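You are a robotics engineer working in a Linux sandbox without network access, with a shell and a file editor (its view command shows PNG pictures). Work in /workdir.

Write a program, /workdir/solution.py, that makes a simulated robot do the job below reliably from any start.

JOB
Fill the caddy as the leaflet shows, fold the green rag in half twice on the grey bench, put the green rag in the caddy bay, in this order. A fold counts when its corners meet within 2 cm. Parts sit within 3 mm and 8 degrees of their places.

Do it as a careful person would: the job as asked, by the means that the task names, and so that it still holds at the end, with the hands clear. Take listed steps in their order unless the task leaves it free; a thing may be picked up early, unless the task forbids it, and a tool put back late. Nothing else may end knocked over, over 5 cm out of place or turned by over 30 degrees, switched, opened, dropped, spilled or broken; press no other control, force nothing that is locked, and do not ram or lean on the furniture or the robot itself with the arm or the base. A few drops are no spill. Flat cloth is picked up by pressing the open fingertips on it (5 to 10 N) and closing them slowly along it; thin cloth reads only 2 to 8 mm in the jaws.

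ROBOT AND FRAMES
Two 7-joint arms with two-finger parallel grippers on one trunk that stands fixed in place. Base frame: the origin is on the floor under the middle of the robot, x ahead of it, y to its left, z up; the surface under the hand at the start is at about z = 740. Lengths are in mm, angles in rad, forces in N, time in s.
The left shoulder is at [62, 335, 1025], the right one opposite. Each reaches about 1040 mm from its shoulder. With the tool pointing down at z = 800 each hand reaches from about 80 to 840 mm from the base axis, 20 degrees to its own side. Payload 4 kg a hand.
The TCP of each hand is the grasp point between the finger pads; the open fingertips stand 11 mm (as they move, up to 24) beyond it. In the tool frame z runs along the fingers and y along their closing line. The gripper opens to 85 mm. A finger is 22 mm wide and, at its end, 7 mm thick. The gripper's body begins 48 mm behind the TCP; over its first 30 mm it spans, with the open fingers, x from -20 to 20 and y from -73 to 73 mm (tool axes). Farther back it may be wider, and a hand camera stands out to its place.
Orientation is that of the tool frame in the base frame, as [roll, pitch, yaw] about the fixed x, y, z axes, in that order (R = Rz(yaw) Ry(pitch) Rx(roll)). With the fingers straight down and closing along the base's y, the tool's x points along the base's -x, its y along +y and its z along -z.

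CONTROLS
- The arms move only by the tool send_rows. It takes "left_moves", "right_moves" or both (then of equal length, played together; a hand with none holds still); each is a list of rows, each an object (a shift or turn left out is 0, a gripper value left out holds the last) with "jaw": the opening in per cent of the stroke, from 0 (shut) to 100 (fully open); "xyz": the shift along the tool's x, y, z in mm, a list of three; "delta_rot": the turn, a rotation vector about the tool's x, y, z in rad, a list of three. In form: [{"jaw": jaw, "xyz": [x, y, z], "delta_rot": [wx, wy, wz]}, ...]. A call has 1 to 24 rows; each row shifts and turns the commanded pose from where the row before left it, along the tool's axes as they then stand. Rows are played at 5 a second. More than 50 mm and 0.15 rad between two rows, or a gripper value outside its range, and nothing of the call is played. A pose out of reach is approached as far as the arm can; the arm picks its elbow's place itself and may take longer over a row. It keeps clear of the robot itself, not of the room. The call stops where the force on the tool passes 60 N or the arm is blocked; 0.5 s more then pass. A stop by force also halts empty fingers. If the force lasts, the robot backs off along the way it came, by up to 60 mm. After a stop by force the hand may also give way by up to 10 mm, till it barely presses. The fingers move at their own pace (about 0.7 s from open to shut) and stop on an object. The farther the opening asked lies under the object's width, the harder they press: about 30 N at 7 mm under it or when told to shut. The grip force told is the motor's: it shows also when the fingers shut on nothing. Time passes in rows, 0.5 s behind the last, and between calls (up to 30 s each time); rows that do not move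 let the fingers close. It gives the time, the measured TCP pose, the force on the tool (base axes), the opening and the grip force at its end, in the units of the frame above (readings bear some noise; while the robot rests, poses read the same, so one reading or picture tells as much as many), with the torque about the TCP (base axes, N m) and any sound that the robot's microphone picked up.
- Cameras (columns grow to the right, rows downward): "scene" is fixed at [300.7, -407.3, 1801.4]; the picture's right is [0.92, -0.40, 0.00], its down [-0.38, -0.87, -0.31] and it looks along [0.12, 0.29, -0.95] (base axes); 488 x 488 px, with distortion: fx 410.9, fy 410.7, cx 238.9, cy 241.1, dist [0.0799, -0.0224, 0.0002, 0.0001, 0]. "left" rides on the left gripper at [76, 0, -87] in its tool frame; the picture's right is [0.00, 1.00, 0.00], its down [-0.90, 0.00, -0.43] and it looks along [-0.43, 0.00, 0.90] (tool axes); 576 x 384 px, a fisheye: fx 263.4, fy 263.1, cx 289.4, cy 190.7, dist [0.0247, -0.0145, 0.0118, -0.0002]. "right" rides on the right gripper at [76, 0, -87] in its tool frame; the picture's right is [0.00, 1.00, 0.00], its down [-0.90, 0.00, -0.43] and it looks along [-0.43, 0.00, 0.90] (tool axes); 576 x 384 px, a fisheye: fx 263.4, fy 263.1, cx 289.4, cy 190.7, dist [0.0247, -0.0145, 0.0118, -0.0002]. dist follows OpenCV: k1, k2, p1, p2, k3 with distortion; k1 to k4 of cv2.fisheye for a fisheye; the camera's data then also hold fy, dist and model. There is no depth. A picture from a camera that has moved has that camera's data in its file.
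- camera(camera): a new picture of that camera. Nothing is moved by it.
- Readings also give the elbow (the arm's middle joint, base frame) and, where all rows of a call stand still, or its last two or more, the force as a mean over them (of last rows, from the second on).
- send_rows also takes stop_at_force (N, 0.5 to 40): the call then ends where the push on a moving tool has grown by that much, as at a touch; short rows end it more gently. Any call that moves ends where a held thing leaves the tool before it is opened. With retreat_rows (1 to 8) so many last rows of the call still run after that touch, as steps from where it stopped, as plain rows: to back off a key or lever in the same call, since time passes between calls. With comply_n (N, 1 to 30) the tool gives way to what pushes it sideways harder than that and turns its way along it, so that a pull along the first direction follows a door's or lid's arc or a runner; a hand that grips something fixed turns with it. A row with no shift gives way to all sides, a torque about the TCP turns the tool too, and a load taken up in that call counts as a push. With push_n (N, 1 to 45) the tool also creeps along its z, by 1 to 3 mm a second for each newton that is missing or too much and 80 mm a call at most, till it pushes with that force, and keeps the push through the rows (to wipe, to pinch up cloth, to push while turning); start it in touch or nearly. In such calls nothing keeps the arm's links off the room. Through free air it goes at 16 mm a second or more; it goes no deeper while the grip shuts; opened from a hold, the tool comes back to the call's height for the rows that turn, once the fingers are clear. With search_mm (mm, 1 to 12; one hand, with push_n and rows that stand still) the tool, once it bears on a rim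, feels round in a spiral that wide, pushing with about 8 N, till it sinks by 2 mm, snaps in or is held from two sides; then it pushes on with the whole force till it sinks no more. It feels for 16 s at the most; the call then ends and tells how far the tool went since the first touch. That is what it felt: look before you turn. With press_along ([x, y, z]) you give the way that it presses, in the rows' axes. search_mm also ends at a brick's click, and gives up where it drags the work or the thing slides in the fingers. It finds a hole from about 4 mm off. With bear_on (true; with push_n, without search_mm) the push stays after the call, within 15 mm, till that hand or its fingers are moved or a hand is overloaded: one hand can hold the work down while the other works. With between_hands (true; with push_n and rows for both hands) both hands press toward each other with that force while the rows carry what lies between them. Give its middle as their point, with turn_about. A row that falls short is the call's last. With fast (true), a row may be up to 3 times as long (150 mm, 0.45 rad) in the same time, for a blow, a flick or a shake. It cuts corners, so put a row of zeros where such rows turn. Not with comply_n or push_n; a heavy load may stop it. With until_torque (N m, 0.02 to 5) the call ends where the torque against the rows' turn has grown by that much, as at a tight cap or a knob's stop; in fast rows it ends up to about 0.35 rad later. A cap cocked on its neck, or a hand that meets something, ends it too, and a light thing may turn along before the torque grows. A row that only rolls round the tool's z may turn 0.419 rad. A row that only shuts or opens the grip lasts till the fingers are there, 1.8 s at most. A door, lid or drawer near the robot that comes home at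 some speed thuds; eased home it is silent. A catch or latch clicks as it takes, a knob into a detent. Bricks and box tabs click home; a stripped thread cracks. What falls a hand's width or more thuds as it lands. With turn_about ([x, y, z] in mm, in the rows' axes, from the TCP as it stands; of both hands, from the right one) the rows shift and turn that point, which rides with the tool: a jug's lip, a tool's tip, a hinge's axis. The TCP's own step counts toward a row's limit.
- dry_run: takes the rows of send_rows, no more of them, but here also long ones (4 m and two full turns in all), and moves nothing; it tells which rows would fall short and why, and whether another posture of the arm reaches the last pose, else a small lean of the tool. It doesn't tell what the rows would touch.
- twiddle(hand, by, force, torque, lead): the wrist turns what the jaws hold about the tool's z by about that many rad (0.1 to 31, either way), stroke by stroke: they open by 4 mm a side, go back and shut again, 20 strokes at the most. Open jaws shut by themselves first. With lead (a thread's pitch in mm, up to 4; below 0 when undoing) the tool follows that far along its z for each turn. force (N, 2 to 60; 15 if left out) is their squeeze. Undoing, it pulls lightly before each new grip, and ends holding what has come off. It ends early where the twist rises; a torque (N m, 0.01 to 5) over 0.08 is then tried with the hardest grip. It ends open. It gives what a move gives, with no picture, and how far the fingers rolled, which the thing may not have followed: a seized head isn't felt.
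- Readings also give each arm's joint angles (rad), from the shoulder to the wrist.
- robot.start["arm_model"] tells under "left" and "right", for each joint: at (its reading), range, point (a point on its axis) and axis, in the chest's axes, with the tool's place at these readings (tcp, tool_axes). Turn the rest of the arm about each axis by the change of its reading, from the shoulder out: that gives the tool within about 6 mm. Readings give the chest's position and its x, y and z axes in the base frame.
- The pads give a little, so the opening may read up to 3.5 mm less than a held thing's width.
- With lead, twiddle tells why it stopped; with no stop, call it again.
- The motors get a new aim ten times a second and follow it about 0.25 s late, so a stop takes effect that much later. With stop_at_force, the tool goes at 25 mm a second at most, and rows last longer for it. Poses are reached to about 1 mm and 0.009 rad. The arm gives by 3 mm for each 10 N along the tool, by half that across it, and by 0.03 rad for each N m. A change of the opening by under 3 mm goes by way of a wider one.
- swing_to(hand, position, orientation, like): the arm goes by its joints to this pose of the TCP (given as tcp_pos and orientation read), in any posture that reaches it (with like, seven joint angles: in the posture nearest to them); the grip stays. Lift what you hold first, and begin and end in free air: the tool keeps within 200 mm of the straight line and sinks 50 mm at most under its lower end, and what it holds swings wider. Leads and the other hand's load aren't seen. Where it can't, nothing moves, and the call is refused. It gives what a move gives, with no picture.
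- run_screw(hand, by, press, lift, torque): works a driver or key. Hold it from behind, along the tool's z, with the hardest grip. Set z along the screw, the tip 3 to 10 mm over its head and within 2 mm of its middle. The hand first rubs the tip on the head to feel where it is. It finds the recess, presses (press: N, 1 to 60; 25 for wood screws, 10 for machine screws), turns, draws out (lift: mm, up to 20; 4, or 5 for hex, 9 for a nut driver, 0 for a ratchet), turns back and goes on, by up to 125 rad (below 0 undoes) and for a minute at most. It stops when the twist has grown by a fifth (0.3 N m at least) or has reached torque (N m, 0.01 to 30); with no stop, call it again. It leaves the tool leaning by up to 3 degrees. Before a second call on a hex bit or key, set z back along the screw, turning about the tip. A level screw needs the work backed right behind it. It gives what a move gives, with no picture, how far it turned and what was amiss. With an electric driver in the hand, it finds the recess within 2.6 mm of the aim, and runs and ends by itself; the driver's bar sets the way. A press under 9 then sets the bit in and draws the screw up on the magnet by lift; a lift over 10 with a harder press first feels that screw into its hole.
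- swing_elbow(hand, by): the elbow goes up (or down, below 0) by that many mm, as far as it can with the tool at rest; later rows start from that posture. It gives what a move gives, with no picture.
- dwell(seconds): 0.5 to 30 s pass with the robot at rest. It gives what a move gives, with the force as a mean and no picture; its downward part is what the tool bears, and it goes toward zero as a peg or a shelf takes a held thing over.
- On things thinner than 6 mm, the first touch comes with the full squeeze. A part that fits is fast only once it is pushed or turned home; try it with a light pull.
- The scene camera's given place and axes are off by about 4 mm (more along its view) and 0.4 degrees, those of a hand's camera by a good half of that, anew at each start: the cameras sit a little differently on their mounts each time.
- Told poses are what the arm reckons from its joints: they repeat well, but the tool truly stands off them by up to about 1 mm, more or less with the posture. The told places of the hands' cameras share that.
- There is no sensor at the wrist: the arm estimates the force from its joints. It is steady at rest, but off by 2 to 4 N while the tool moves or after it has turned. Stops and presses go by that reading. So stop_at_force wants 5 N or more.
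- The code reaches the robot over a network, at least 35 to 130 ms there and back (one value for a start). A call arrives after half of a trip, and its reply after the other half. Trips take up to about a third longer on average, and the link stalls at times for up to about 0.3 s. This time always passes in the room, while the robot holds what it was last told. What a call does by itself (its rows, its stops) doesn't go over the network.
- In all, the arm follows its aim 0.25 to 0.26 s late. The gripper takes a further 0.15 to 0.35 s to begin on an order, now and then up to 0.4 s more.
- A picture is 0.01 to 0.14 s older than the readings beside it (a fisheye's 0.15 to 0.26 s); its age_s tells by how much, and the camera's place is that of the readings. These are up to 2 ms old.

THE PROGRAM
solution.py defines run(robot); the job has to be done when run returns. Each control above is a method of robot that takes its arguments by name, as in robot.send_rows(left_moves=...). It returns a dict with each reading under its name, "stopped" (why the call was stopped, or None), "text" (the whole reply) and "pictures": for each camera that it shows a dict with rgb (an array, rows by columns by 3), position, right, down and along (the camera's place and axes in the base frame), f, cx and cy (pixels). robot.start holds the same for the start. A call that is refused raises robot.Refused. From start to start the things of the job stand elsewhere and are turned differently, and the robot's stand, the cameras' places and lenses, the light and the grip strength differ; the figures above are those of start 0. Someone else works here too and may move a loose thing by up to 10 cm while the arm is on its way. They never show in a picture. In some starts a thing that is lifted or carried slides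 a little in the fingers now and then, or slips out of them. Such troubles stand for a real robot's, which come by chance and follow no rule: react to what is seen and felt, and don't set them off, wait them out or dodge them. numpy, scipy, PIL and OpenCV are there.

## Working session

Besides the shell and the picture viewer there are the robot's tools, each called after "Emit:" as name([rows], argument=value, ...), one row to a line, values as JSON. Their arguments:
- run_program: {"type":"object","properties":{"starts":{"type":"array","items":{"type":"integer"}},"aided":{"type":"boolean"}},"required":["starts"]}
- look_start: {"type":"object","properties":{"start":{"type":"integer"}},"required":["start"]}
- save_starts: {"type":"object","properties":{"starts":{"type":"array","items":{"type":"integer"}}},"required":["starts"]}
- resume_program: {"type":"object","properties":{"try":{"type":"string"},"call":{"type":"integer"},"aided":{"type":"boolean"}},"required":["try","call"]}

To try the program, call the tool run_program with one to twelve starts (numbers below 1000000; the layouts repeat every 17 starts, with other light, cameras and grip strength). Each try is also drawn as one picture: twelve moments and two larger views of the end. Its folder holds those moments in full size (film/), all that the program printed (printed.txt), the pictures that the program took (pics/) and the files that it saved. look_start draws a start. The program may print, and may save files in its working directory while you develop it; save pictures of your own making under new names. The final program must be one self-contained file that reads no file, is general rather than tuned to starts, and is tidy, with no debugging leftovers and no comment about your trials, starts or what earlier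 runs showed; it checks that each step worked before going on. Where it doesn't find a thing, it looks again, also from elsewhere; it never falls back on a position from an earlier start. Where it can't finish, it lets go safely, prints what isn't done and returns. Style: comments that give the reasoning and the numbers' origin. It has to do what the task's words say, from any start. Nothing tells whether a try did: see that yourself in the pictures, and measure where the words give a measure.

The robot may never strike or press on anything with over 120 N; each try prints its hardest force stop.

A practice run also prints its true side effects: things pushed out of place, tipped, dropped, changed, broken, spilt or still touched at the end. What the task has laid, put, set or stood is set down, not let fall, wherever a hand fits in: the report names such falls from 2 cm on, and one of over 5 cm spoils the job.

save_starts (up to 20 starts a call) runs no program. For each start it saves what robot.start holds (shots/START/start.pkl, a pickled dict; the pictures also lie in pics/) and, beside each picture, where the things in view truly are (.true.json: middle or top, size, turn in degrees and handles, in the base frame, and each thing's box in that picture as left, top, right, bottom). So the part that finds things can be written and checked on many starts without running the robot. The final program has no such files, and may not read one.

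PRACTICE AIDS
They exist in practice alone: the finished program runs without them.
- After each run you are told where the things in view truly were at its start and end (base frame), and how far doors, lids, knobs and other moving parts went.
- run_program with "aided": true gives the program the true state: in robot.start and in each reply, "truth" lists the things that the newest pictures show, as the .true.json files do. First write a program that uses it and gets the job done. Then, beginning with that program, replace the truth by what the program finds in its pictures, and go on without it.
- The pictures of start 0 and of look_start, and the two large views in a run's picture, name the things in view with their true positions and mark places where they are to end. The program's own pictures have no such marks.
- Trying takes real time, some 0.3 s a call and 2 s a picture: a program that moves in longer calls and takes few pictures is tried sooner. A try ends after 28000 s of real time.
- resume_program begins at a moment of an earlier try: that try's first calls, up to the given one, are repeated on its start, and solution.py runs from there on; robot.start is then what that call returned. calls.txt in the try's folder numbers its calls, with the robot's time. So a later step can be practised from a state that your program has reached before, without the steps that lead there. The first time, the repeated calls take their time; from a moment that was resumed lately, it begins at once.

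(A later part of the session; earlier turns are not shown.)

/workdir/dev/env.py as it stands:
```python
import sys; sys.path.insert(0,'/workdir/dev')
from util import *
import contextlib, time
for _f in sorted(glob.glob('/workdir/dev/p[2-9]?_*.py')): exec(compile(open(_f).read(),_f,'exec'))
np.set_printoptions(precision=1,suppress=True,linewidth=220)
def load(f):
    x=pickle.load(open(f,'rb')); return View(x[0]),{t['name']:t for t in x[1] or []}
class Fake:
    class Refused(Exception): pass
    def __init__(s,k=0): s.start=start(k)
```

```bash
cd /workdir; sed -n '/# -- spreading/,/def half/p' dev/old/p50_rag_v4.py; cat tmp/rb.py; cat tmp/seq2.py
```

```text
    # -- spreading

    def draw_out(self, ends):
        """Hang the rag from the first end that the left hand can take, and lay it down trailing.

        Gives the place and the way from which it was drawn; the hand still holds.
        """
        left = self.left
        for p, inward in ends:
            with contextlib.suppress(Blocked):
                if self.on_bench(p + 32 * inward):
                    self.take(Hold(left, p + 32 * inward, -inward))
                    break
        else:
            raise Trouble("no end of the rag can be taken")
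        # The rag hangs up to 400 mm long; on a narrow bench it is laid askew.
        side = np.arcsin(np.clip((self.high - self.low - 30) / 450, 0.6, 0.97))
        way, first = heading(side), np.array([self.near + 30, self.low + 60, BENCH])
        over = np.array([self.near + 110, self.mid, 960])
        left.go(left.shifted(30 * UP + 30 * unit(over - left.tip), 100), left.tip_at(over),
                left.tip_at(first + 70 * way + 420 * UP, side), left.tip_at(first + 415 * UP, side, 100),
                touching=["bench"])
        self.rig.wait(0.8)
        left.go(left.tip_at(first + 450 * way + 20 * UP, speed=150))
        return first, way

    def open_up(self, sheet, attempt):
        """Get two neighbouring corners into the hands and lay the rag down from them.

        Whatever hangs lowest is a corner, and it trails last when the rag is laid
        down. Hung from one place, that gives a first corner; hung taut between
        that place and this corner, it gives one of the corner's neighbours.
        """
        left, right = self.left, self.right
        ends = [(c.p, unit(c.ahead + c.back)) for c in sheet.corners()][attempt % 3:]
        first, way = self.draw_out(ends + [sheet.end(heading(2.4 * (attempt + k))) for k in range(8)])
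        if left.width > self.MANY:  # the pinch has kept folds together
            self.let_go(left)
            sheet = self.look_down(left, first + 170 * way, 480)
            self.draw_out([sheet.end(-heading(angle_of(way) + off)) for off in (0, 0.5, -0.5)])
        tip, inward = self.look_down(right, first + 130 * way, 380, 0.6).end(-way)
        self.take(Hold(right, tip + 32 * inward, inward))
        self.lay_out(245, self.near - 10)
        self.let_go(left)
        sheet = self.look_down(left, np.array([self.near + 140, right.tip[1] + 200, BENCH]), 480)
        if sheet.area < 0.65 * RAG ** 2:
            tip, inward = sheet.end(-AHEAD)
            edge = unit((tip - right.tip) * [1, 1, 0])
            inward = np.cross(UP, edge) * np.sign(np.cross(UP, edge) @ inward)
            ridge = heading(min(angle_of(edge) % (2 * np.pi), 2.0))  # the wrist turns no farther
            self.take(Hold(left, tip - 20 * edge + 30 * inward, ridge), aside={left: 6 * edge})
            self.lay_out(245, self.near - 10)
        self.let_go(*[hand for hand in self.rig.hands if hand.width < 20])

    def rehang(self, sheet):
        """Hang the rag from the edge that has trailed and lay it down anew; tells whether it could."""
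        for first, last in sorted(sheet.runs(), key=lambda run: run[0] - run[1]):
            e = unit(sheet.along(last) - sheet.along(first))
            a, b = sheet.inset(first, 1, e), sheet.inset(last, -1, e)
            if e[1] < -0.7 and last - first > 85 and a is not None and b is not None:
                with contextlib.suppress(Blocked):
                    flap = np.clip(RAG - 2 * (last - first), 10, 60) * e  # what the edge lacks is folded in
                    self.take(*self.across(a, b), aside={self.left: flap, self.right: -flap})
                    self.lay_out(245, self.near - 10)
                    self.let_go(self.left, self.right)
                    return True
        return False

    def spread(self, tries=0):
        """Work the rag flat; gives the holds on its middle line.

        Once it is open, so many `tries` are spent on its near edge.
        """
        for attempt in range(20):
            try:
                sheet = self.see(self.near + 155, self.mid, 510)
                for run in sheet.runs():
                    ends = sheet.midline(*run)
                    if ends:
                        with contextlib.suppress(Blocked):
                            return self.middle_holds(*ends)
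                tries -= 1
                if tries < 0 or not self.rehang(sheet):
                    self.open_up(sheet, attempt)
                    tries = 3
            except Trouble as trouble:
                self.recover(trouble)
        raise Trouble("the rag could not be spread")

    def recover(self, trouble):
        """Set down whatever the hands hold, on the free part of the bench."""
        print("rag:", trouble)
        rig = self.rig
        high = [hand for hand in rig.hands if 0.5 < hand.width < 15 and hand.tip[2] > BENCH + 60]
        for hand in rig.hands:
            if hand not in high:
                hand.grip(45)
        with contextlib.suppress(Trouble):
            if len(high) == 2:
                self.abreast(max(norm(self.left.tip - self.right.tip) - 10, 88), (self.near + 230, 20, 150))
            elif high:
                hand, way = high[0], high[0] is self.left
                down = np.array([self.near + 200, self.mid + (90 if way else -90), BENCH + 30])
                hand.go(hand.tip_at(at_height(down, hand.tip[2]) - 120 * AHEAD), hand.tip_at(down, speed=150))
        for hand in high:
            hand.grip(45)

    # -- folding

    def middle_holds(self, a, b):
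        e = unit(b - a)
        # The half that lands first goes round the outside of the bend and comes
        # out some mm short, so it is given that much more.
        shift = np.cross(UP, e) * np.sign(np.cross(UP, e)[0]) * -3
        return self.across(a + 20 * e + shift, b - 20 * e + shift)

    def fold_once(self, holds):
        """Lift the flat cloth by its middle line: the halves hang side by side."""
        self.take(*holds)
        self.lay_out(RAG / 2 - self.PLEAT, self.site.front + 50, left_at=self.high + 5)
        self.let_go(self.left, self.right, sweep=AHEAD)

    def half(self):
import sys,glob,re
for d in sorted(glob.glob(f'/workdir/runs/{sys.argv[1]}_start*'),key=lambda s:int(s.split('start')[1])):
    out=[]
    for l in open(d+'/out.txt'):
        l=l.rstrip(); m=re.match(r'\[(\d+) v(\d+) t=(\d+)\] (.*)',l)
        if not m: out.append('{'+l.strip()[:90]+'}'); continue
        n,v,t,s=m.groups()
        if s.startswith('layout'): continue
        if s.startswith('pinch'): s=re.sub(r' w| c',' ',s[6:]).replace('6.5 ','').replace('L ','L').replace('R ','R'); out.append(s+';')
        elif s.startswith('laid'): p=s.split(); out.append(f'{p[0]} {p[2]} {p[4]} |')
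        elif s.startswith(('held','off','QUARTER','STOWED')) and len(sys.argv)<3: out.append(s.split()[0]+' '+re.search(r'max (\d+)',s)[1]+(' '+s[s.index('centre'):s.index(' None')] if 'centre' in s else ''))
        else: out.append(f'<{t}s v{v} {s[:110]}>'.replace(', ',','))
    print(d.split('/')[-1],' '.join(out))
import sys; sys.path.insert(0,'/workdir/dev')
from env import *
# seq2.py cols size r run:k,k ... rectified views (radius r) with true corners
cols,size,r=int(sys.argv[1]),int(sys.argv[2]),int(sys.argv[3]); ims=[]
for a in sys.argv[4:]:
    run,_,ks=a.partition(':'); fs=sorted(glob.glob(f'/workdir/runs/{run}/v*.pkl'))
    for f in ([fs[int(k)-(int(k)>0)] for k in ks.split(',')] if ks else fs):
        pic,tr,rd=pickle.load(open(f,'rb')); v=View(pic,rd['mount']); t={x['name']:x for x in tr}.get('green rag')
        if not t: continue
        c=np.array(t['centre']); c[2]=748; st=np.linspace(-r,r,size)
        im=plane(v,c,-LEFT,-AHEAD,st,st).copy()
        for i,p in enumerate(t['own_corners']):
            q=v.on_plane(v.project(np.array(p)),c[2])-c; cv2.circle(im,(int((r-q[1])/r*size/2),int((r-q[0])/r*size/2)),2,[(255,0,0),(0,0,255),(255,0,255),(0,0,0)][i],-1)
        ims.append(label(im,run[:3]+run[9:]+' '+os.path.basename(f)[2:4]))
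save(grid(ims,min(len(ims),cols)))
```

```bash
cd /workdir; python3 tmp/rb.py 051 | cut -c1-1500
```

```text
051_start0 <22s v1 OPEN> L2.9 2@36; R2.9 0@51; laid 348 0.42 | L2.1 1@13; laid 201 0.66 | L2.5 2@25 R2.5 3@27; laid 253 0.75 | L2.5 1@29 R2.5 0@26; laid 241 0.82 | <200s v6 FOLD1 line at [142.1,142.3] z [9,4,1,1]> L2.5 1@57 R2.5 0@64; laid 236 0.49 | <253s v7 TROUBLE the first fold came out 297 by 150 mm> {rag: the first fold came out 297 by 150 mm} <264s v8 OPEN> L2.1 0@29; R0.0 1@45; 8.0 R2.5 1@45; laid 367 0.44 | L2.5 0@28; laid 224 0.72 | <372s v10 TIME>
051_start1 <21s v1 OPEN> L4.4 3@20; L10.0 0@34; R2.8 2@38; laid 307 0.47 | L2.4 3@17; laid 227 0.49 | <161s v5 OPEN> L2.8 0@44; R3.6 2@39; laid 348 0.35 | L6.0 3@25; 5.0 L2.8 1@30; laid 199 0.66 | L2.8 0@27 R2.4 3@28; laid 244 0.76 | <311s v8 TIME>
051_start3 <24s v1 OPEN> L4.4 3@19; L1.6 0@23; R2.4 2@32; laid 406 0.38 | L3.2 1@11; laid 211 0.31 | <174s v5 OPEN> L2.4 0@41; R2.4 2@39; laid 318 0.37 | L4.0 1@26; 5.0 L2.8 3@35; laid 228 0.29 | <293s v8 OPEN> L3.2 2@47; R2.4 0@50; laid 346 0.34 | L4.8 3@21; 5.0 L6.8 3@36; laid 229 0.3 | <404s v10 TIME>
051_start5 <24s v1 OPEN> L4.4 3@28; L4.1 1@23; R2.0 2@32; laid 310 0.43 | L2.4 2@28; laid 225 0.74 | L2.4 1@27 R2.4 0@29; laid 243 0.81 | L2.4 2@24 R2.4 3@27; laid 259 0.8 | L2.4 1@24 R2.4 0@28; laid 259 0.7 | <264s v8 OPEN> L4.1 2@12; L3.1 0@16; R2.7 2@43; laid 301 0.36 | L3.1 1@29; laid 199 0.29 | <405s v11 TIME>
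051_start6 <22s v1 OPEN> L3.1 3@22; R2.4 1@43; laid 244 0.43 | L2.4 1@18; laid 198 0.74 | L2.4 2@23 R2.4 3@26; laid 264 0.73 | L2.4 1@23 R2.4 0@23; laid 259 0.77 | L2.4 2@24 R2.4 3@27; laid 256 0.73 | <251s v7 OPEN> L2.4 0@42; R2.9 2@42; laid 335 0.42 | L3.6 1@15; 5.0 L3.6 1@28; laid 207 0.35 | <369s v9 TIME>
051_start7 <21s v1 OPEN> L3.2 3@67; R2.7 1@47; laid 206 0.38 | {rag: the way is blocked by the other arm} <91s v4 OPEN> L3.2 3@27; R11.6 0@51; laid 204 0.44 | L1.9 1@18; laid 219 0.56 | L2.4 2@28 R2.4 3@14; laid 252 0.73 | L2.7 1@32 R2.4 0@28; laid 239 0.8 | <282s v9 FOLD1 line at [127.4,144.4] z [1,3,1,1]> L2.4 1@58 R2.4 0@64; laid 237 0.46 | <329s v10 HALF top-bottom [[-15,6],[-6,8]] z [1,-15,-9,1] [286.1 144.    0.9]> held 33 off 14 QUARTER 14 <370s v12 TROUBLE the hand does not fit into the bay> {rag: the hand does not fit into the bay} <378s v12 TIME>
051_start8 <21s v1 OPEN> L3.1 3@37; R0.0 1@48; 8.0 R2.1 1@30; laid 261 0.38 | {rag: the way is blocked by the other arm} <112s v4 OPEN> {!54 STOP stopped in row 2 (left hand): the held thing left the tool; the commanded pose is} {rag: stopped in row 2 (left hand): the held thing left the tool; the commanded pose is now} <140s v5 OPEN> L0.7 1@82; 8.0 L2.8 1@68; R3.1 2@42; laid 229 0.23 | {rag: the way is blocked by the other arm} <226s v8 OPEN> L8.4 1@57; L3.1 3@39; R6.3 1@46; laid 223 0.16 | {rag: the way is blocked by the other arm} <330s v11 TIME>
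051_start10 <19s v1 OPEN> L2.9 3@20; R4.0 1@82; laid 220 0.24 | {rag: the way is blocked by the other arm} <100s v4 OPEN> L2.5 1@28; R2.9 2@41; laid 370 0.38 | L2.5 3@23; laid 220 0.75 | L2.5 0@27 R2.5 3@20; laid 252 0.79 | <248s v8 FOLD1 line at [141.7,142.5] z [8,5,5,3]> L2.5 0@63 R2.5 3@57; laid 241 0.48 | <293s v9 HALF top-bottom [[-9,-5],[-7,-6]] z [-13,-1,8,1] [295.4 143.    0.9]> held 10 off 12 QUARTER 12 held 11 off 11 STOWED 11 centre [6.2 2.9 4. ] <356s v12 END max 11 x [-4,5,4,-4] y [-2,2,4,-4] z [8,9,10,20]>
051_start11 <24s v1 OPEN> L0.8 3@29; 8.0 L4.1 3@24; L2.4 1@40; R2.0 3@47; laid 310 0.42 | L2.4 2@25; laid 217 0.63 | L2.4 1@22 R2.0 0@28; laid 244 0.67 | L2.4 2@21 R2.4 3@37; laid 255 0.77 | L2.4 1@21 R2.4 0@31; laid 257 0.79 | <299s v8 FOLD1 line at [144.3,145.2] z [11,3,1,8]> L2.4 1@57 R2.0 0@65; laid 228 0.46 | <345s v9 HALF top-bottom [[0,4],[-19,2]] z [1,-15,-13,14] [291.4 151.7   0.9]> held 19 off 18 QUARTER 18 <384s v11 TROUBLE the hand does not fit into the bay> {rag: the hand does not fit into the bay} <391s v11 TIME>
051_start12 <22s v1 OPEN> L2.5 3@24; R3.5 1@41; laid 286 0.37 | {rag: the way is blocked by the other arm} <102s v4 OPEN> L2.5 3@42; R2.0 1@46; laid 356 0.44 | L2.5 0@28; laid 238 0.77 | L2.5 3@32 R2.5 2@23; laid 252 0.81 | L2.5 0@30 R2.5 1@23; laid 260 0.81 | <295s v9 FOLD1 line at [145.6,147.9] z [9,6,1,1]> L2.5 0@59 R2.5 1@61; laid 241 0.44 | <336s v10 HALF top-bottom [[-11,0],[-8,5]] z [-11,1,2,-1] [289.8 143.6   0.9]> held 13 off 16 QUARTER 16 <374s v12 TROUBLE the hand does not fit into the bay> {rag: the hand does not fit into the bay} <382s v12 TIME>
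051_start13 <21s v1 OPEN> L2.8 3@23; {rag: the right hand cannot reach [498. 317. 765.]} <68s v3 OPEN> L2.1 1@39; R2.3 3@40; laid 341 0.58 | L2.1 0@25; laid 249 0.6 | L2.3 1@26 R6.4 2@24; <204s v6 OPEN> L2.3 0@5; {rag: the way is blocked by the other arm} L2.3 1@27 R6.4 2@23; <246s v7 OPEN> L2.3 0@1; {rag: the way is blocked by the other arm} L2.3 1@26 R6.0 2@23; <287s v8 OPEN> L2.1 1@40; {rag: the way is blocked by the other arm} <302s v8 TIME>
051_start14 <19s v1 OPEN> L2.8 3@29; R2.0 1@43; laid 300 0.54 | L2.0 0@23; laid 233 0.54 | <116s v4 OPEN> L2.0 3@39; R2.0 1@36; laid 375 0.41 | L2.4 0@24; laid 226 0.79 | L2.4 3@23 R2.4 2@24; laid 265 0.81 | <253s v8 FOLD1 line at [144.2,144.5] z [1,3,4,3]> L2.4 3@59 R2.4 2@58; laid 248 0.48 | <291s v9 HALF top-bottom [[-4,-2],[-41,5]] z [10,4,1,-3] [304.8 145.4   0.9]> held 50 off 17 QUARTER 17 held 57 {!155 ["left hand out of reach, : row 3 (row 3: the arm would meet the robot's body; short } <346s v11 TROUBLE a move fell short> {rag: a move fell short} <349s v11 TIME>
```

```bash
cd /workdir; export OMP_NUM_THREADS=1; python3 tmp/seq2.py 6 300 260 051_start7:3,6 051_start8:3,7,10 051_start10:3 051_start12:3 051_start6:3 051_start14:3 051_start1:4,7 051_start3:4,7,10 051_start5:4,11 051_start6:9 051_start0:3 051_start0:10 051_start10:6 051_start11:4 051_start12:6 051_start13:5 051_start14:6
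```

```text
(no output)
```

View /workdir/tmp/a.png

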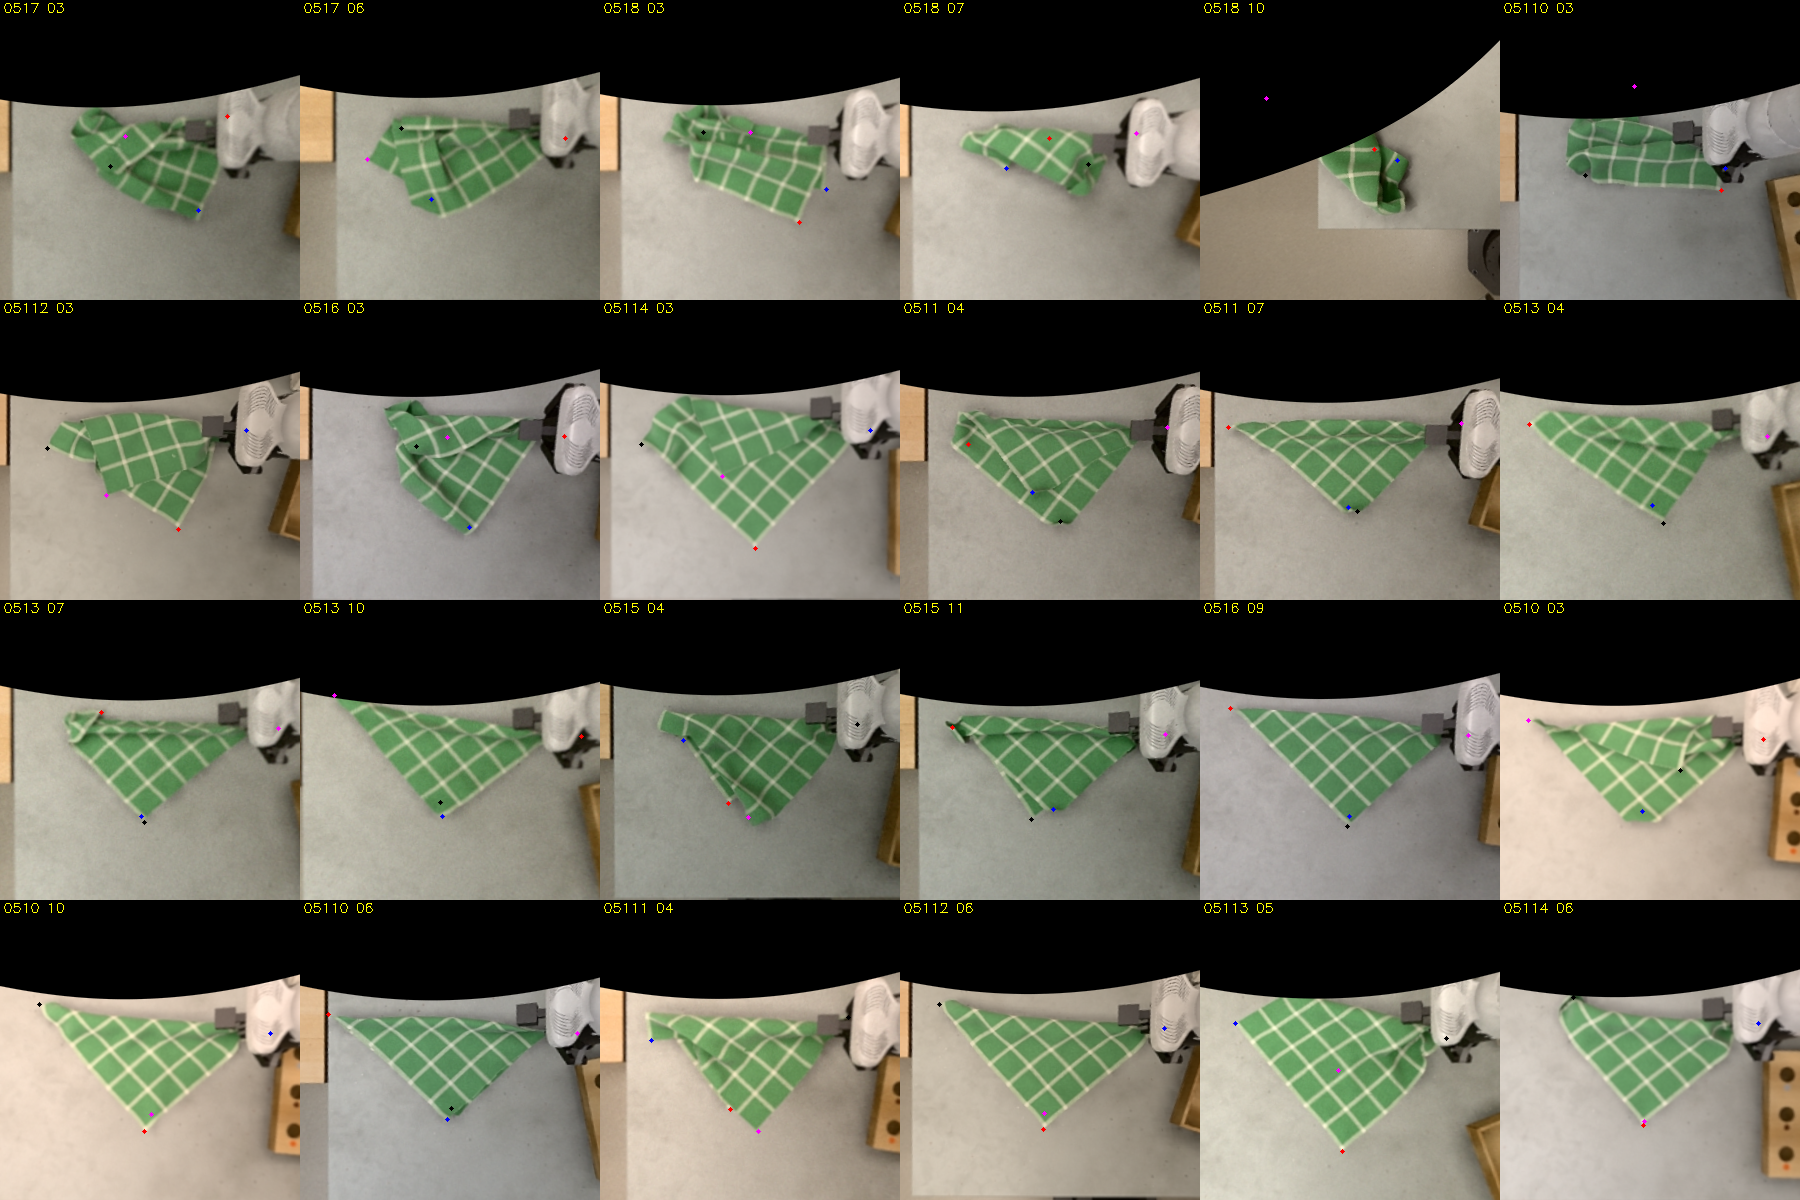

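```bash
cd /workdir; for s in 0 1 3 5 6 7 8 10 11 12 13 14; do echo "== $s"; grep -E "FOLD1|HALF|held|off |QUARTER|BAY|STOWED|END|trying" runs/053_start$s/out.txt | cut -c1-200 | uniq | head -14; done; for s in 7 10 11 12 14; do echo "== 051 $s"; grep -E "FOLD1|HALF|held|off |QUARTER|BAY|STOWED|END|trying" runs/051_start$s/out.txt | cut -c1-200 | uniq | head -14; done
```

```text
== 0
[96 v6 t=224] FOLD1 1.6 [126, 104, -31, -53]
[109 v7 t=250] HALF top-bottom [[2, 3], [15, 8]] z [-18, 1, 2, -8] [289.8 143.2   0.9]
[116 v8 t=267] held 2.9 fixed-moved [6, -6, -24] max 18 x [-9, 2, 4, 2] y [10, -4, -2, -4] z [33, 2, 3, 20]
[118 v8 t=270] off fixed-moved [7, 0, -6] max 15 x [-10, 2, 4, 4] y [2, 0, 0, -2] z [11, 1, 2, 4]
[121 v9 t=274] QUARTER [145.2 142.6   0.9] [144, 144, 144, 145] fixed-moved [7, 0, -6] max 15 x [-10, 2, 4, 4] y [2, 0, 0, -2] z [11, 1, 2, 4]
[125 v9 t=286] BAY 122 12.3
[130 v9 t=299] STOWED max 160 x [2, -4, 56, -54] y [-50, -80, 68, 62] z [11, 11, 7, 1] centre [-51.6  16.8  17. ] None 0.29
trying again: the rag is not all in the bay
trying again: the hand finds no place to take the rag
== 1
[186 v12 t=443] FOLD1 1.6 [128, 125, -39, -54]
[198 v13 t=470] HALF top-bottom [[5, 22], [-36, 11]] z [1, 6, -24, -15] [299.6 146.2   0.9]
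[205 v14 t=486] held 2.4 fixed-moved [18, -96, -2] max 178 x [6, 12, 12, -29] y [-64, -32, -16, 112] z [1, 3, 36, -29]
[207 v14 t=489] off fixed-moved [24, -107, 15] max 182 x [10, 14, 6, -30] y [-69, -38, -2, 109] z [1, 4, 7, -32]
trying again: the folded rag measures 153 by 145 mm
== 3
== 5
[92 v6 t=213] FOLD1 1.6 [124, 111, -49, -53]
[104 v7 t=238] HALF top-bottom [[20, -25], [14, 11]] z [-33, -13, 4, 1] [292.3 148.    0.9]
[111 v8 t=256] held 2.0 fixed-moved [1, -77, -9] max 144 x [36, -37, 10, -9] y [90, -14, -52, -26] z [-30, 51, 2, 1]
[113 v8 t=260] off fixed-moved [-23, -55, 4] max 144 x [27, -4, -2, -21] y [98, -43, -40, -15] z [-27, 21, 1, 1]
trying again: the folded rag measures 168 by 151 mm
== 6
[136 v9 t=314] FOLD1 1.6 [129, 90, -26, -33]
trying again: the first fold came out 289 by 162 mm
== 7
[90 v6 t=221] FOLD1 1.6 [126, 125, -53, -54]
trying again: the first fold came out 271 by 144 mm
  !117 STOP stopped in row 23 (left hand): the held thing left the tool; the commanded pose is now the measured one
trying again: stopped in row 23 (left hand): the held thing left the tool; the commanded pose is now the measured one
== 8
trying again: the way is blocked by the other arm
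== 10
== 11
[185 v12 t=444] FOLD1 1.7 [143, 126, -30, -56]
[197 v13 t=470] HALF top-bottom [[-19, -6], [5, -9]] z [2, 1, 4, -11] [301.1 149.7   0.9]
[204 v14 t=487] held 2.4 fixed-moved [-10, 3, -10] max 21 x [7, -14, 5, 3] y [0, -2, 6, -4] z [8, 2, 3, 16]
[206 v14 t=490] off fixed-moved [-10, 2, -3] max 20 x [6, -14, 4, 4] y [0, -3, 5, -3] z [2, 3, 1, 8]
[209 v15 t=494] QUARTER [152.1 149.5   0.9] [155, 146, 157, 154] fixed-moved [-10, 2, -3] max 20 x [6, -14, 4, 4] y [0, -3, 5, -3] z [2, 3, 1, 8]
[213 v15 t=506] BAY 136 3.2
[218 v15 t=521] STOWED max 31 x [-4, -3, 10, -3] y [4, 12, -16, 2] z [8, 7, 8, 14] centre [-9.3  2.2  5. ] None 0.28
[221 v16 t=526] QUARTER [158.  145.2   0.9] [154, 163, 155, 154] fixed-moved [7, -5, -4] max 31 x [-4, -3, 10, -3] y [4, 12, -16, 2] z [8, 7, 8, 14]
[221 v16 t=526] END max 31 x [-4, -3, 10, -3] y [4, 12, -16, 2] z [8, 7, 8, 14]
== 12
== 13
[209 v14 t=489] FOLD1 1.6 [124, 108, -51, -53]
[222 v15 t=515] HALF top-bottom [[9, -4], [5, -8]] z [14, 11, -9, 10] [296.7 144.4   0.9]
[229 v16 t=533] held 2.3 fixed-moved [12, -1, -14] max 24 x [10, -12, 0, 2] y [-2, 8, -7, 1] z [7, 6, 33, 4]
[231 v16 t=536] off fixed-moved [10, 0, -5] max 23 x [8, -12, 1, 2] y [-2, 10, -10, 2] z [4, 4, 12, 2]
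[234 v17 t=540] QUARTER [147.1 144.8   0.9] [149, 151, 144, 142] fixed-moved [10, 0, -5] max 23 x [8, -12, 1, 2] y [-2, 10, -10, 2] z [4, 4, 12, 2]
[238 v17 t=552] BAY 138 4.8
[243 v17 t=565] STOWED max 14 x [-5, -1, -1, 8] y [-4, 4, -3, 2] z [7, 9, 31, 8] centre [-1.8 -5.9  5. ] None 0.27
[246 v18 t=569] QUARTER [148.3 145.    0.9] [154, 149, 150, 151] fixed-moved [2, -2, -12] max 14 x [-5, -1, -1, 8] y [-4, 4, -3, 2] z [7, 9, 31, 8]
[246 v18 t=569] END max 14 x [-5, -1, -1, 8] y [-4, 4, -3, 2] z [7, 9, 31, 8]
== 14
== 051 7
[124 v9 t=282] FOLD1 line at [127.4, 144.4] z [1, 3, 1, 1]
[141 v10 t=329] HALF top-bottom [[-15, 6], [-6, 8]] z [1, -15, -9, 1] [286.1 144.    0.9]
[148 v11 t=346] held 2.7 moved-fixed [4, -18, -36] max 33 x [6, 2, -7, -2] y [-10, 23, -5, -7] z [1, 47, 26, 1]
[151 v11 t=352] off moved-fixed [7, -7, -14] max 14 x [8, 0, -6, 0] y [-4, 8, -2, -4] z [1, 24, 5, 1]
[154 v12 t=355] QUARTER [151.  145.6   0.9] moved-fixed [7, -7, -14] max 14 x [8, 0, -6, 0] y [-4, 8, -2, -4] z [1, 24, 5, 1]
== 051 10
[105 v8 t=248] FOLD1 line at [141.7, 142.5] z [8, 5, 5, 3]
[122 v9 t=293] HALF top-bottom [[-9, -5], [-7, -6]] z [-13, -1, 8, 1] [295.4 143.    0.9]
[129 v10 t=311] held 2.9 moved-fixed [-1, 4, -20] max 10 x [0, 2, -4, 4] y [-2, -2, -1, 5] z [38, 11, 8, 1]
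[132 v10 t=315] off moved-fixed [2, 6, -8] max 12 x [-1, -1, -2, 5] y [-4, -2, 1, 6] z [15, 3, 1, 1]
[135 v11 t=318] QUARTER [154.8 146.2   0.9] moved-fixed [2, 6, -8] max 12 x [-1, -1, -2, 5] y [-4, -2, 1, 6] z [15, 3, 1, 1]
[143 v11 t=345] held 4.4 moved-fixed [-1, 0, 8] max 11 x [-4, 5, 4, -5] y [-2, 2, 4, -4] z [9, 10, 12, 23]
[146 v11 t=349] off moved-fixed [0, 0, 6] max 11 x [-4, 5, 4, -4] y [-2, 2, 4, -4] z [8, 9, 10, 20]
[146 v11 t=349] STOWED max 11 x [-4, 5, 4, -4] y [-2, 2, 4, -4] z [8, 9, 10, 20] centre [6.2 2.9 4. ] None 0.27
[150 v12 t=356] END max 11 x [-4, 5, 4, -4] y [-2, 2, 4, -4] z [8, 9, 10, 20]
== 051 11
[126 v8 t=299] FOLD1 line at [144.3, 145.2] z [11, 3, 1, 8]
[143 v9 t=345] HALF top-bottom [[0, 4], [-19, 2]] z [1, -15, -13, 14] [291.4 151.7   0.9]
[150 v10 t=363] held 2.4 moved-fixed [-6, -6, -20] max 19 x [-3, 12, -6, -2] y [-4, 6, 0, -2] z [1, 32, 22, 13]
[153 v10 t=367] off moved-fixed [-4, -3, -4] max 18 x [-1, 11, -7, -2] y [-2, 3, 0, -1] z [1, 8, 6, 4]
[156 v11 t=371] QUARTER [153.8 151.9   0.9] moved-fixed [-4, -3, -4] max 18 x [-1, 11, -7, -2] y [-2, 3, 0, -1] z [1, 8, 6, 4]
== 051 12
[122 v9 t=295] FOLD1 line at [145.6, 147.9] z [9, 6, 1, 1]
[139 v10 t=336] HALF top-bottom [[-11, 0], [-8, 5]] z [-11, 1, 2, -1] [289.8 143.6   0.9]
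[146 v11 t=354] held 2.5 moved-fixed [-2, 8, -22] max 13 x [3, 3, -6, -1] y [0, 4, 3, -8] z [28, 1, 3, 20]
[149 v11 t=359] off moved-fixed [2, 10, -2] max 16 x [0, 6, -4, -2] y [-1, 5, 4, -9] z [5, 1, 2, 3]
[152 v12 t=362] QUARTER [155.1 143.8   0.9] moved-fixed [2, 10, -2] max 16 x [0, 6, -4, -2] y [-1, 5, 4, -9] z [5, 1, 2, 3]
== 051 14
[114 v8 t=253] FOLD1 line at [144.2, 144.5] z [1, 3, 4, 3]
[131 v9 t=291] HALF top-bottom [[-4, -2], [-41, 5]] z [10, 4, 1, -3] [304.8 145.4   0.9]
[138 v10 t=309] held 2.8 moved-fixed [-20, -6, -37] max 50 x [-9, -12, -9, 29] y [-14, -4, -2, 20] z [31, 5, 1, 49]
[141 v10 t=313] off moved-fixed [-4, 14, -13] max 17 x [-2, -4, 0, 6] y [-6, 6, 8, -8] z [2, 2, 1, 27]
[144 v11 t=317] QUARTER [154.  152.    0.9] moved-fixed [-4, 14, -13] max 17 x [-2, -4, 0, 6] y [-6, 6, 8, -8] z [2, 2, 1, 27]
[152 v11 t=342] held 3.2 moved-fixed [0, 28, -22] max 57 x [4, 4, -5, -4] y [-14, -13, 42, -14] z [16, 12, 7, 47]
```

```bash
cd /workdir; export OMP_NUM_THREADS=1; python3 tmp/seq2.py 6 300 200 051_start10:8,9,10,11,12 051_start14:8,9,10,11 051_start11:8,9,10,11 051_start12:9,10,11,12 051_start7:9,10,11,12 051_start0:6,7
```

```text
(no output)
```

View /workdir/tmp/a.png

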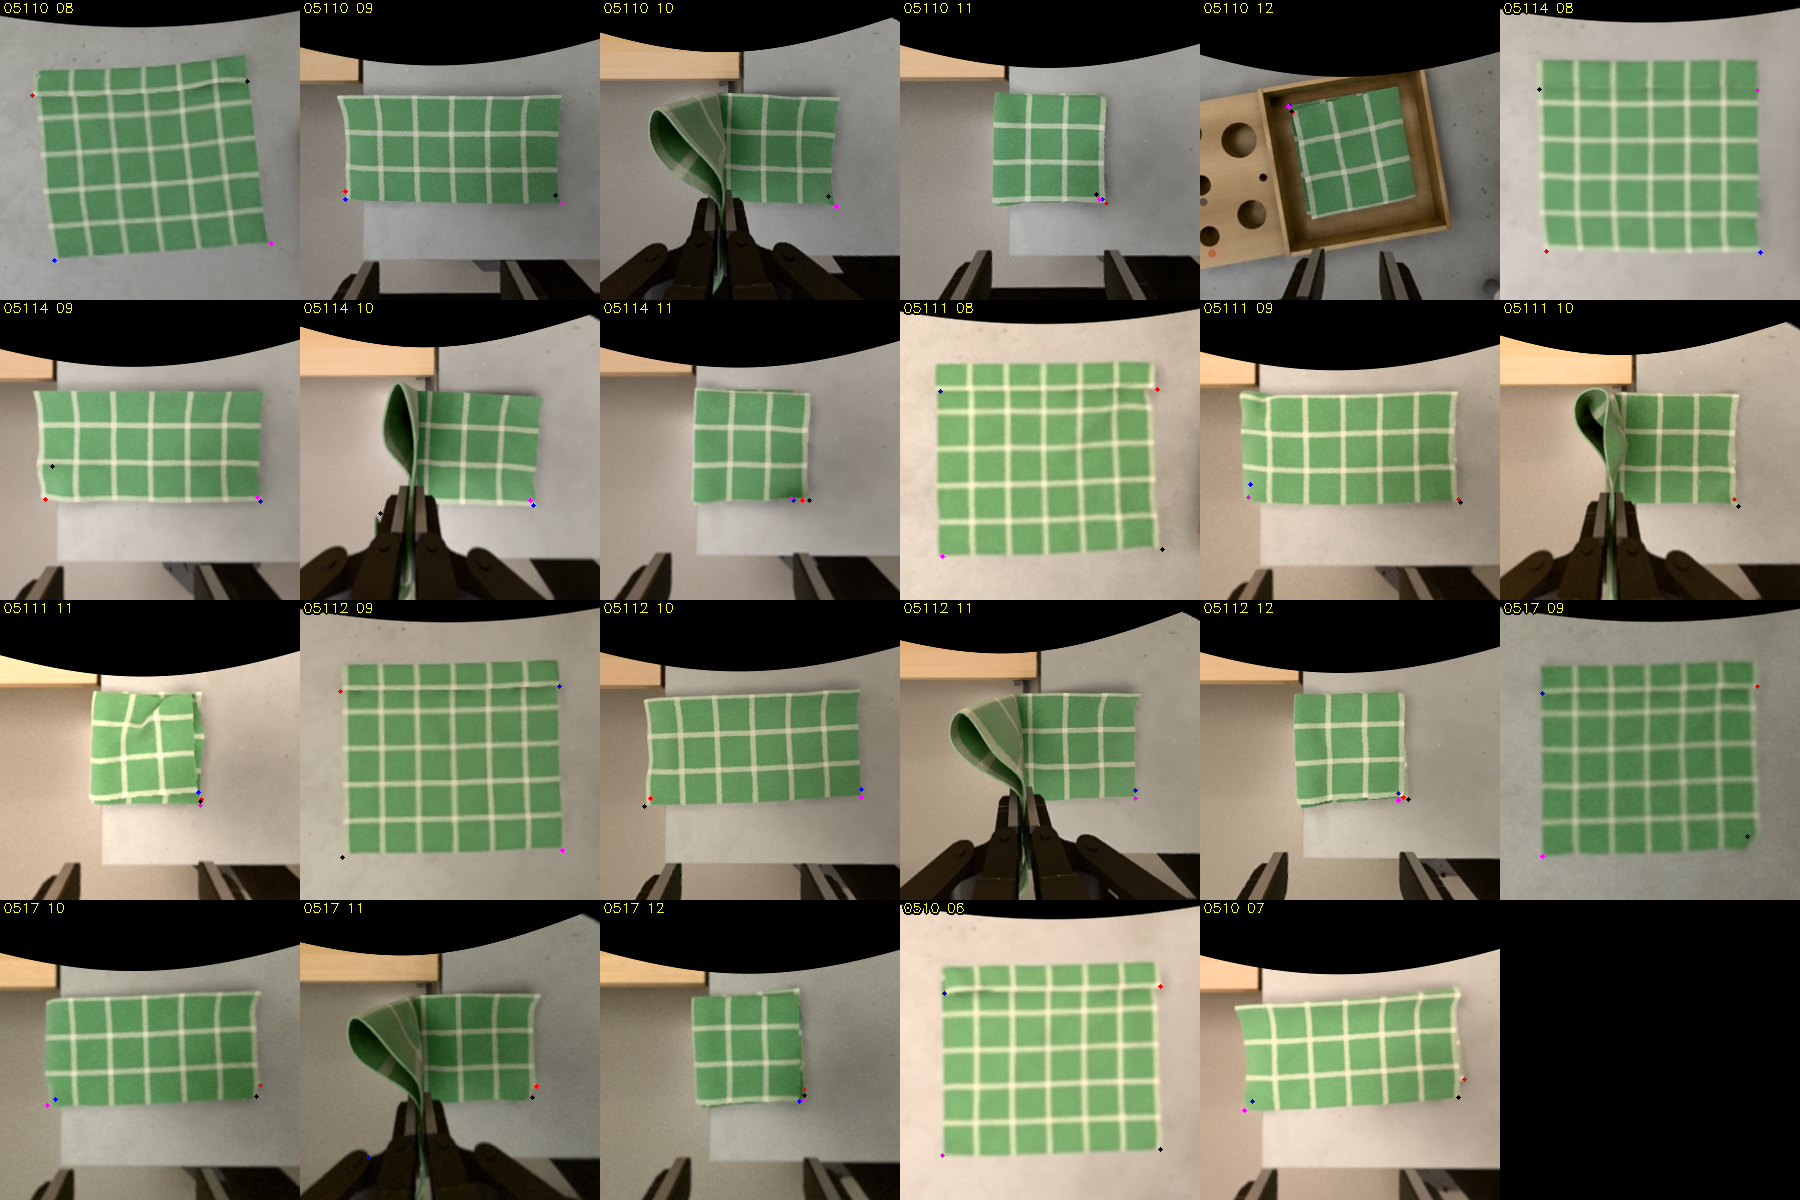

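```bash
cd /workdir; export OMP_NUM_THREADS=1; python3 tmp/seq2.py 7 260 230 051_start5:5,6,7,8 051_start6:4,5,6,7 051_start11:5,6,7,8 051_start0:4,5,6 051_start12:7,8,9 051_start7:7,8,9 051_start13:6 051_start14:4,7,8 051_start10:7,8 051_start1:8
```

```text
(no output)
```

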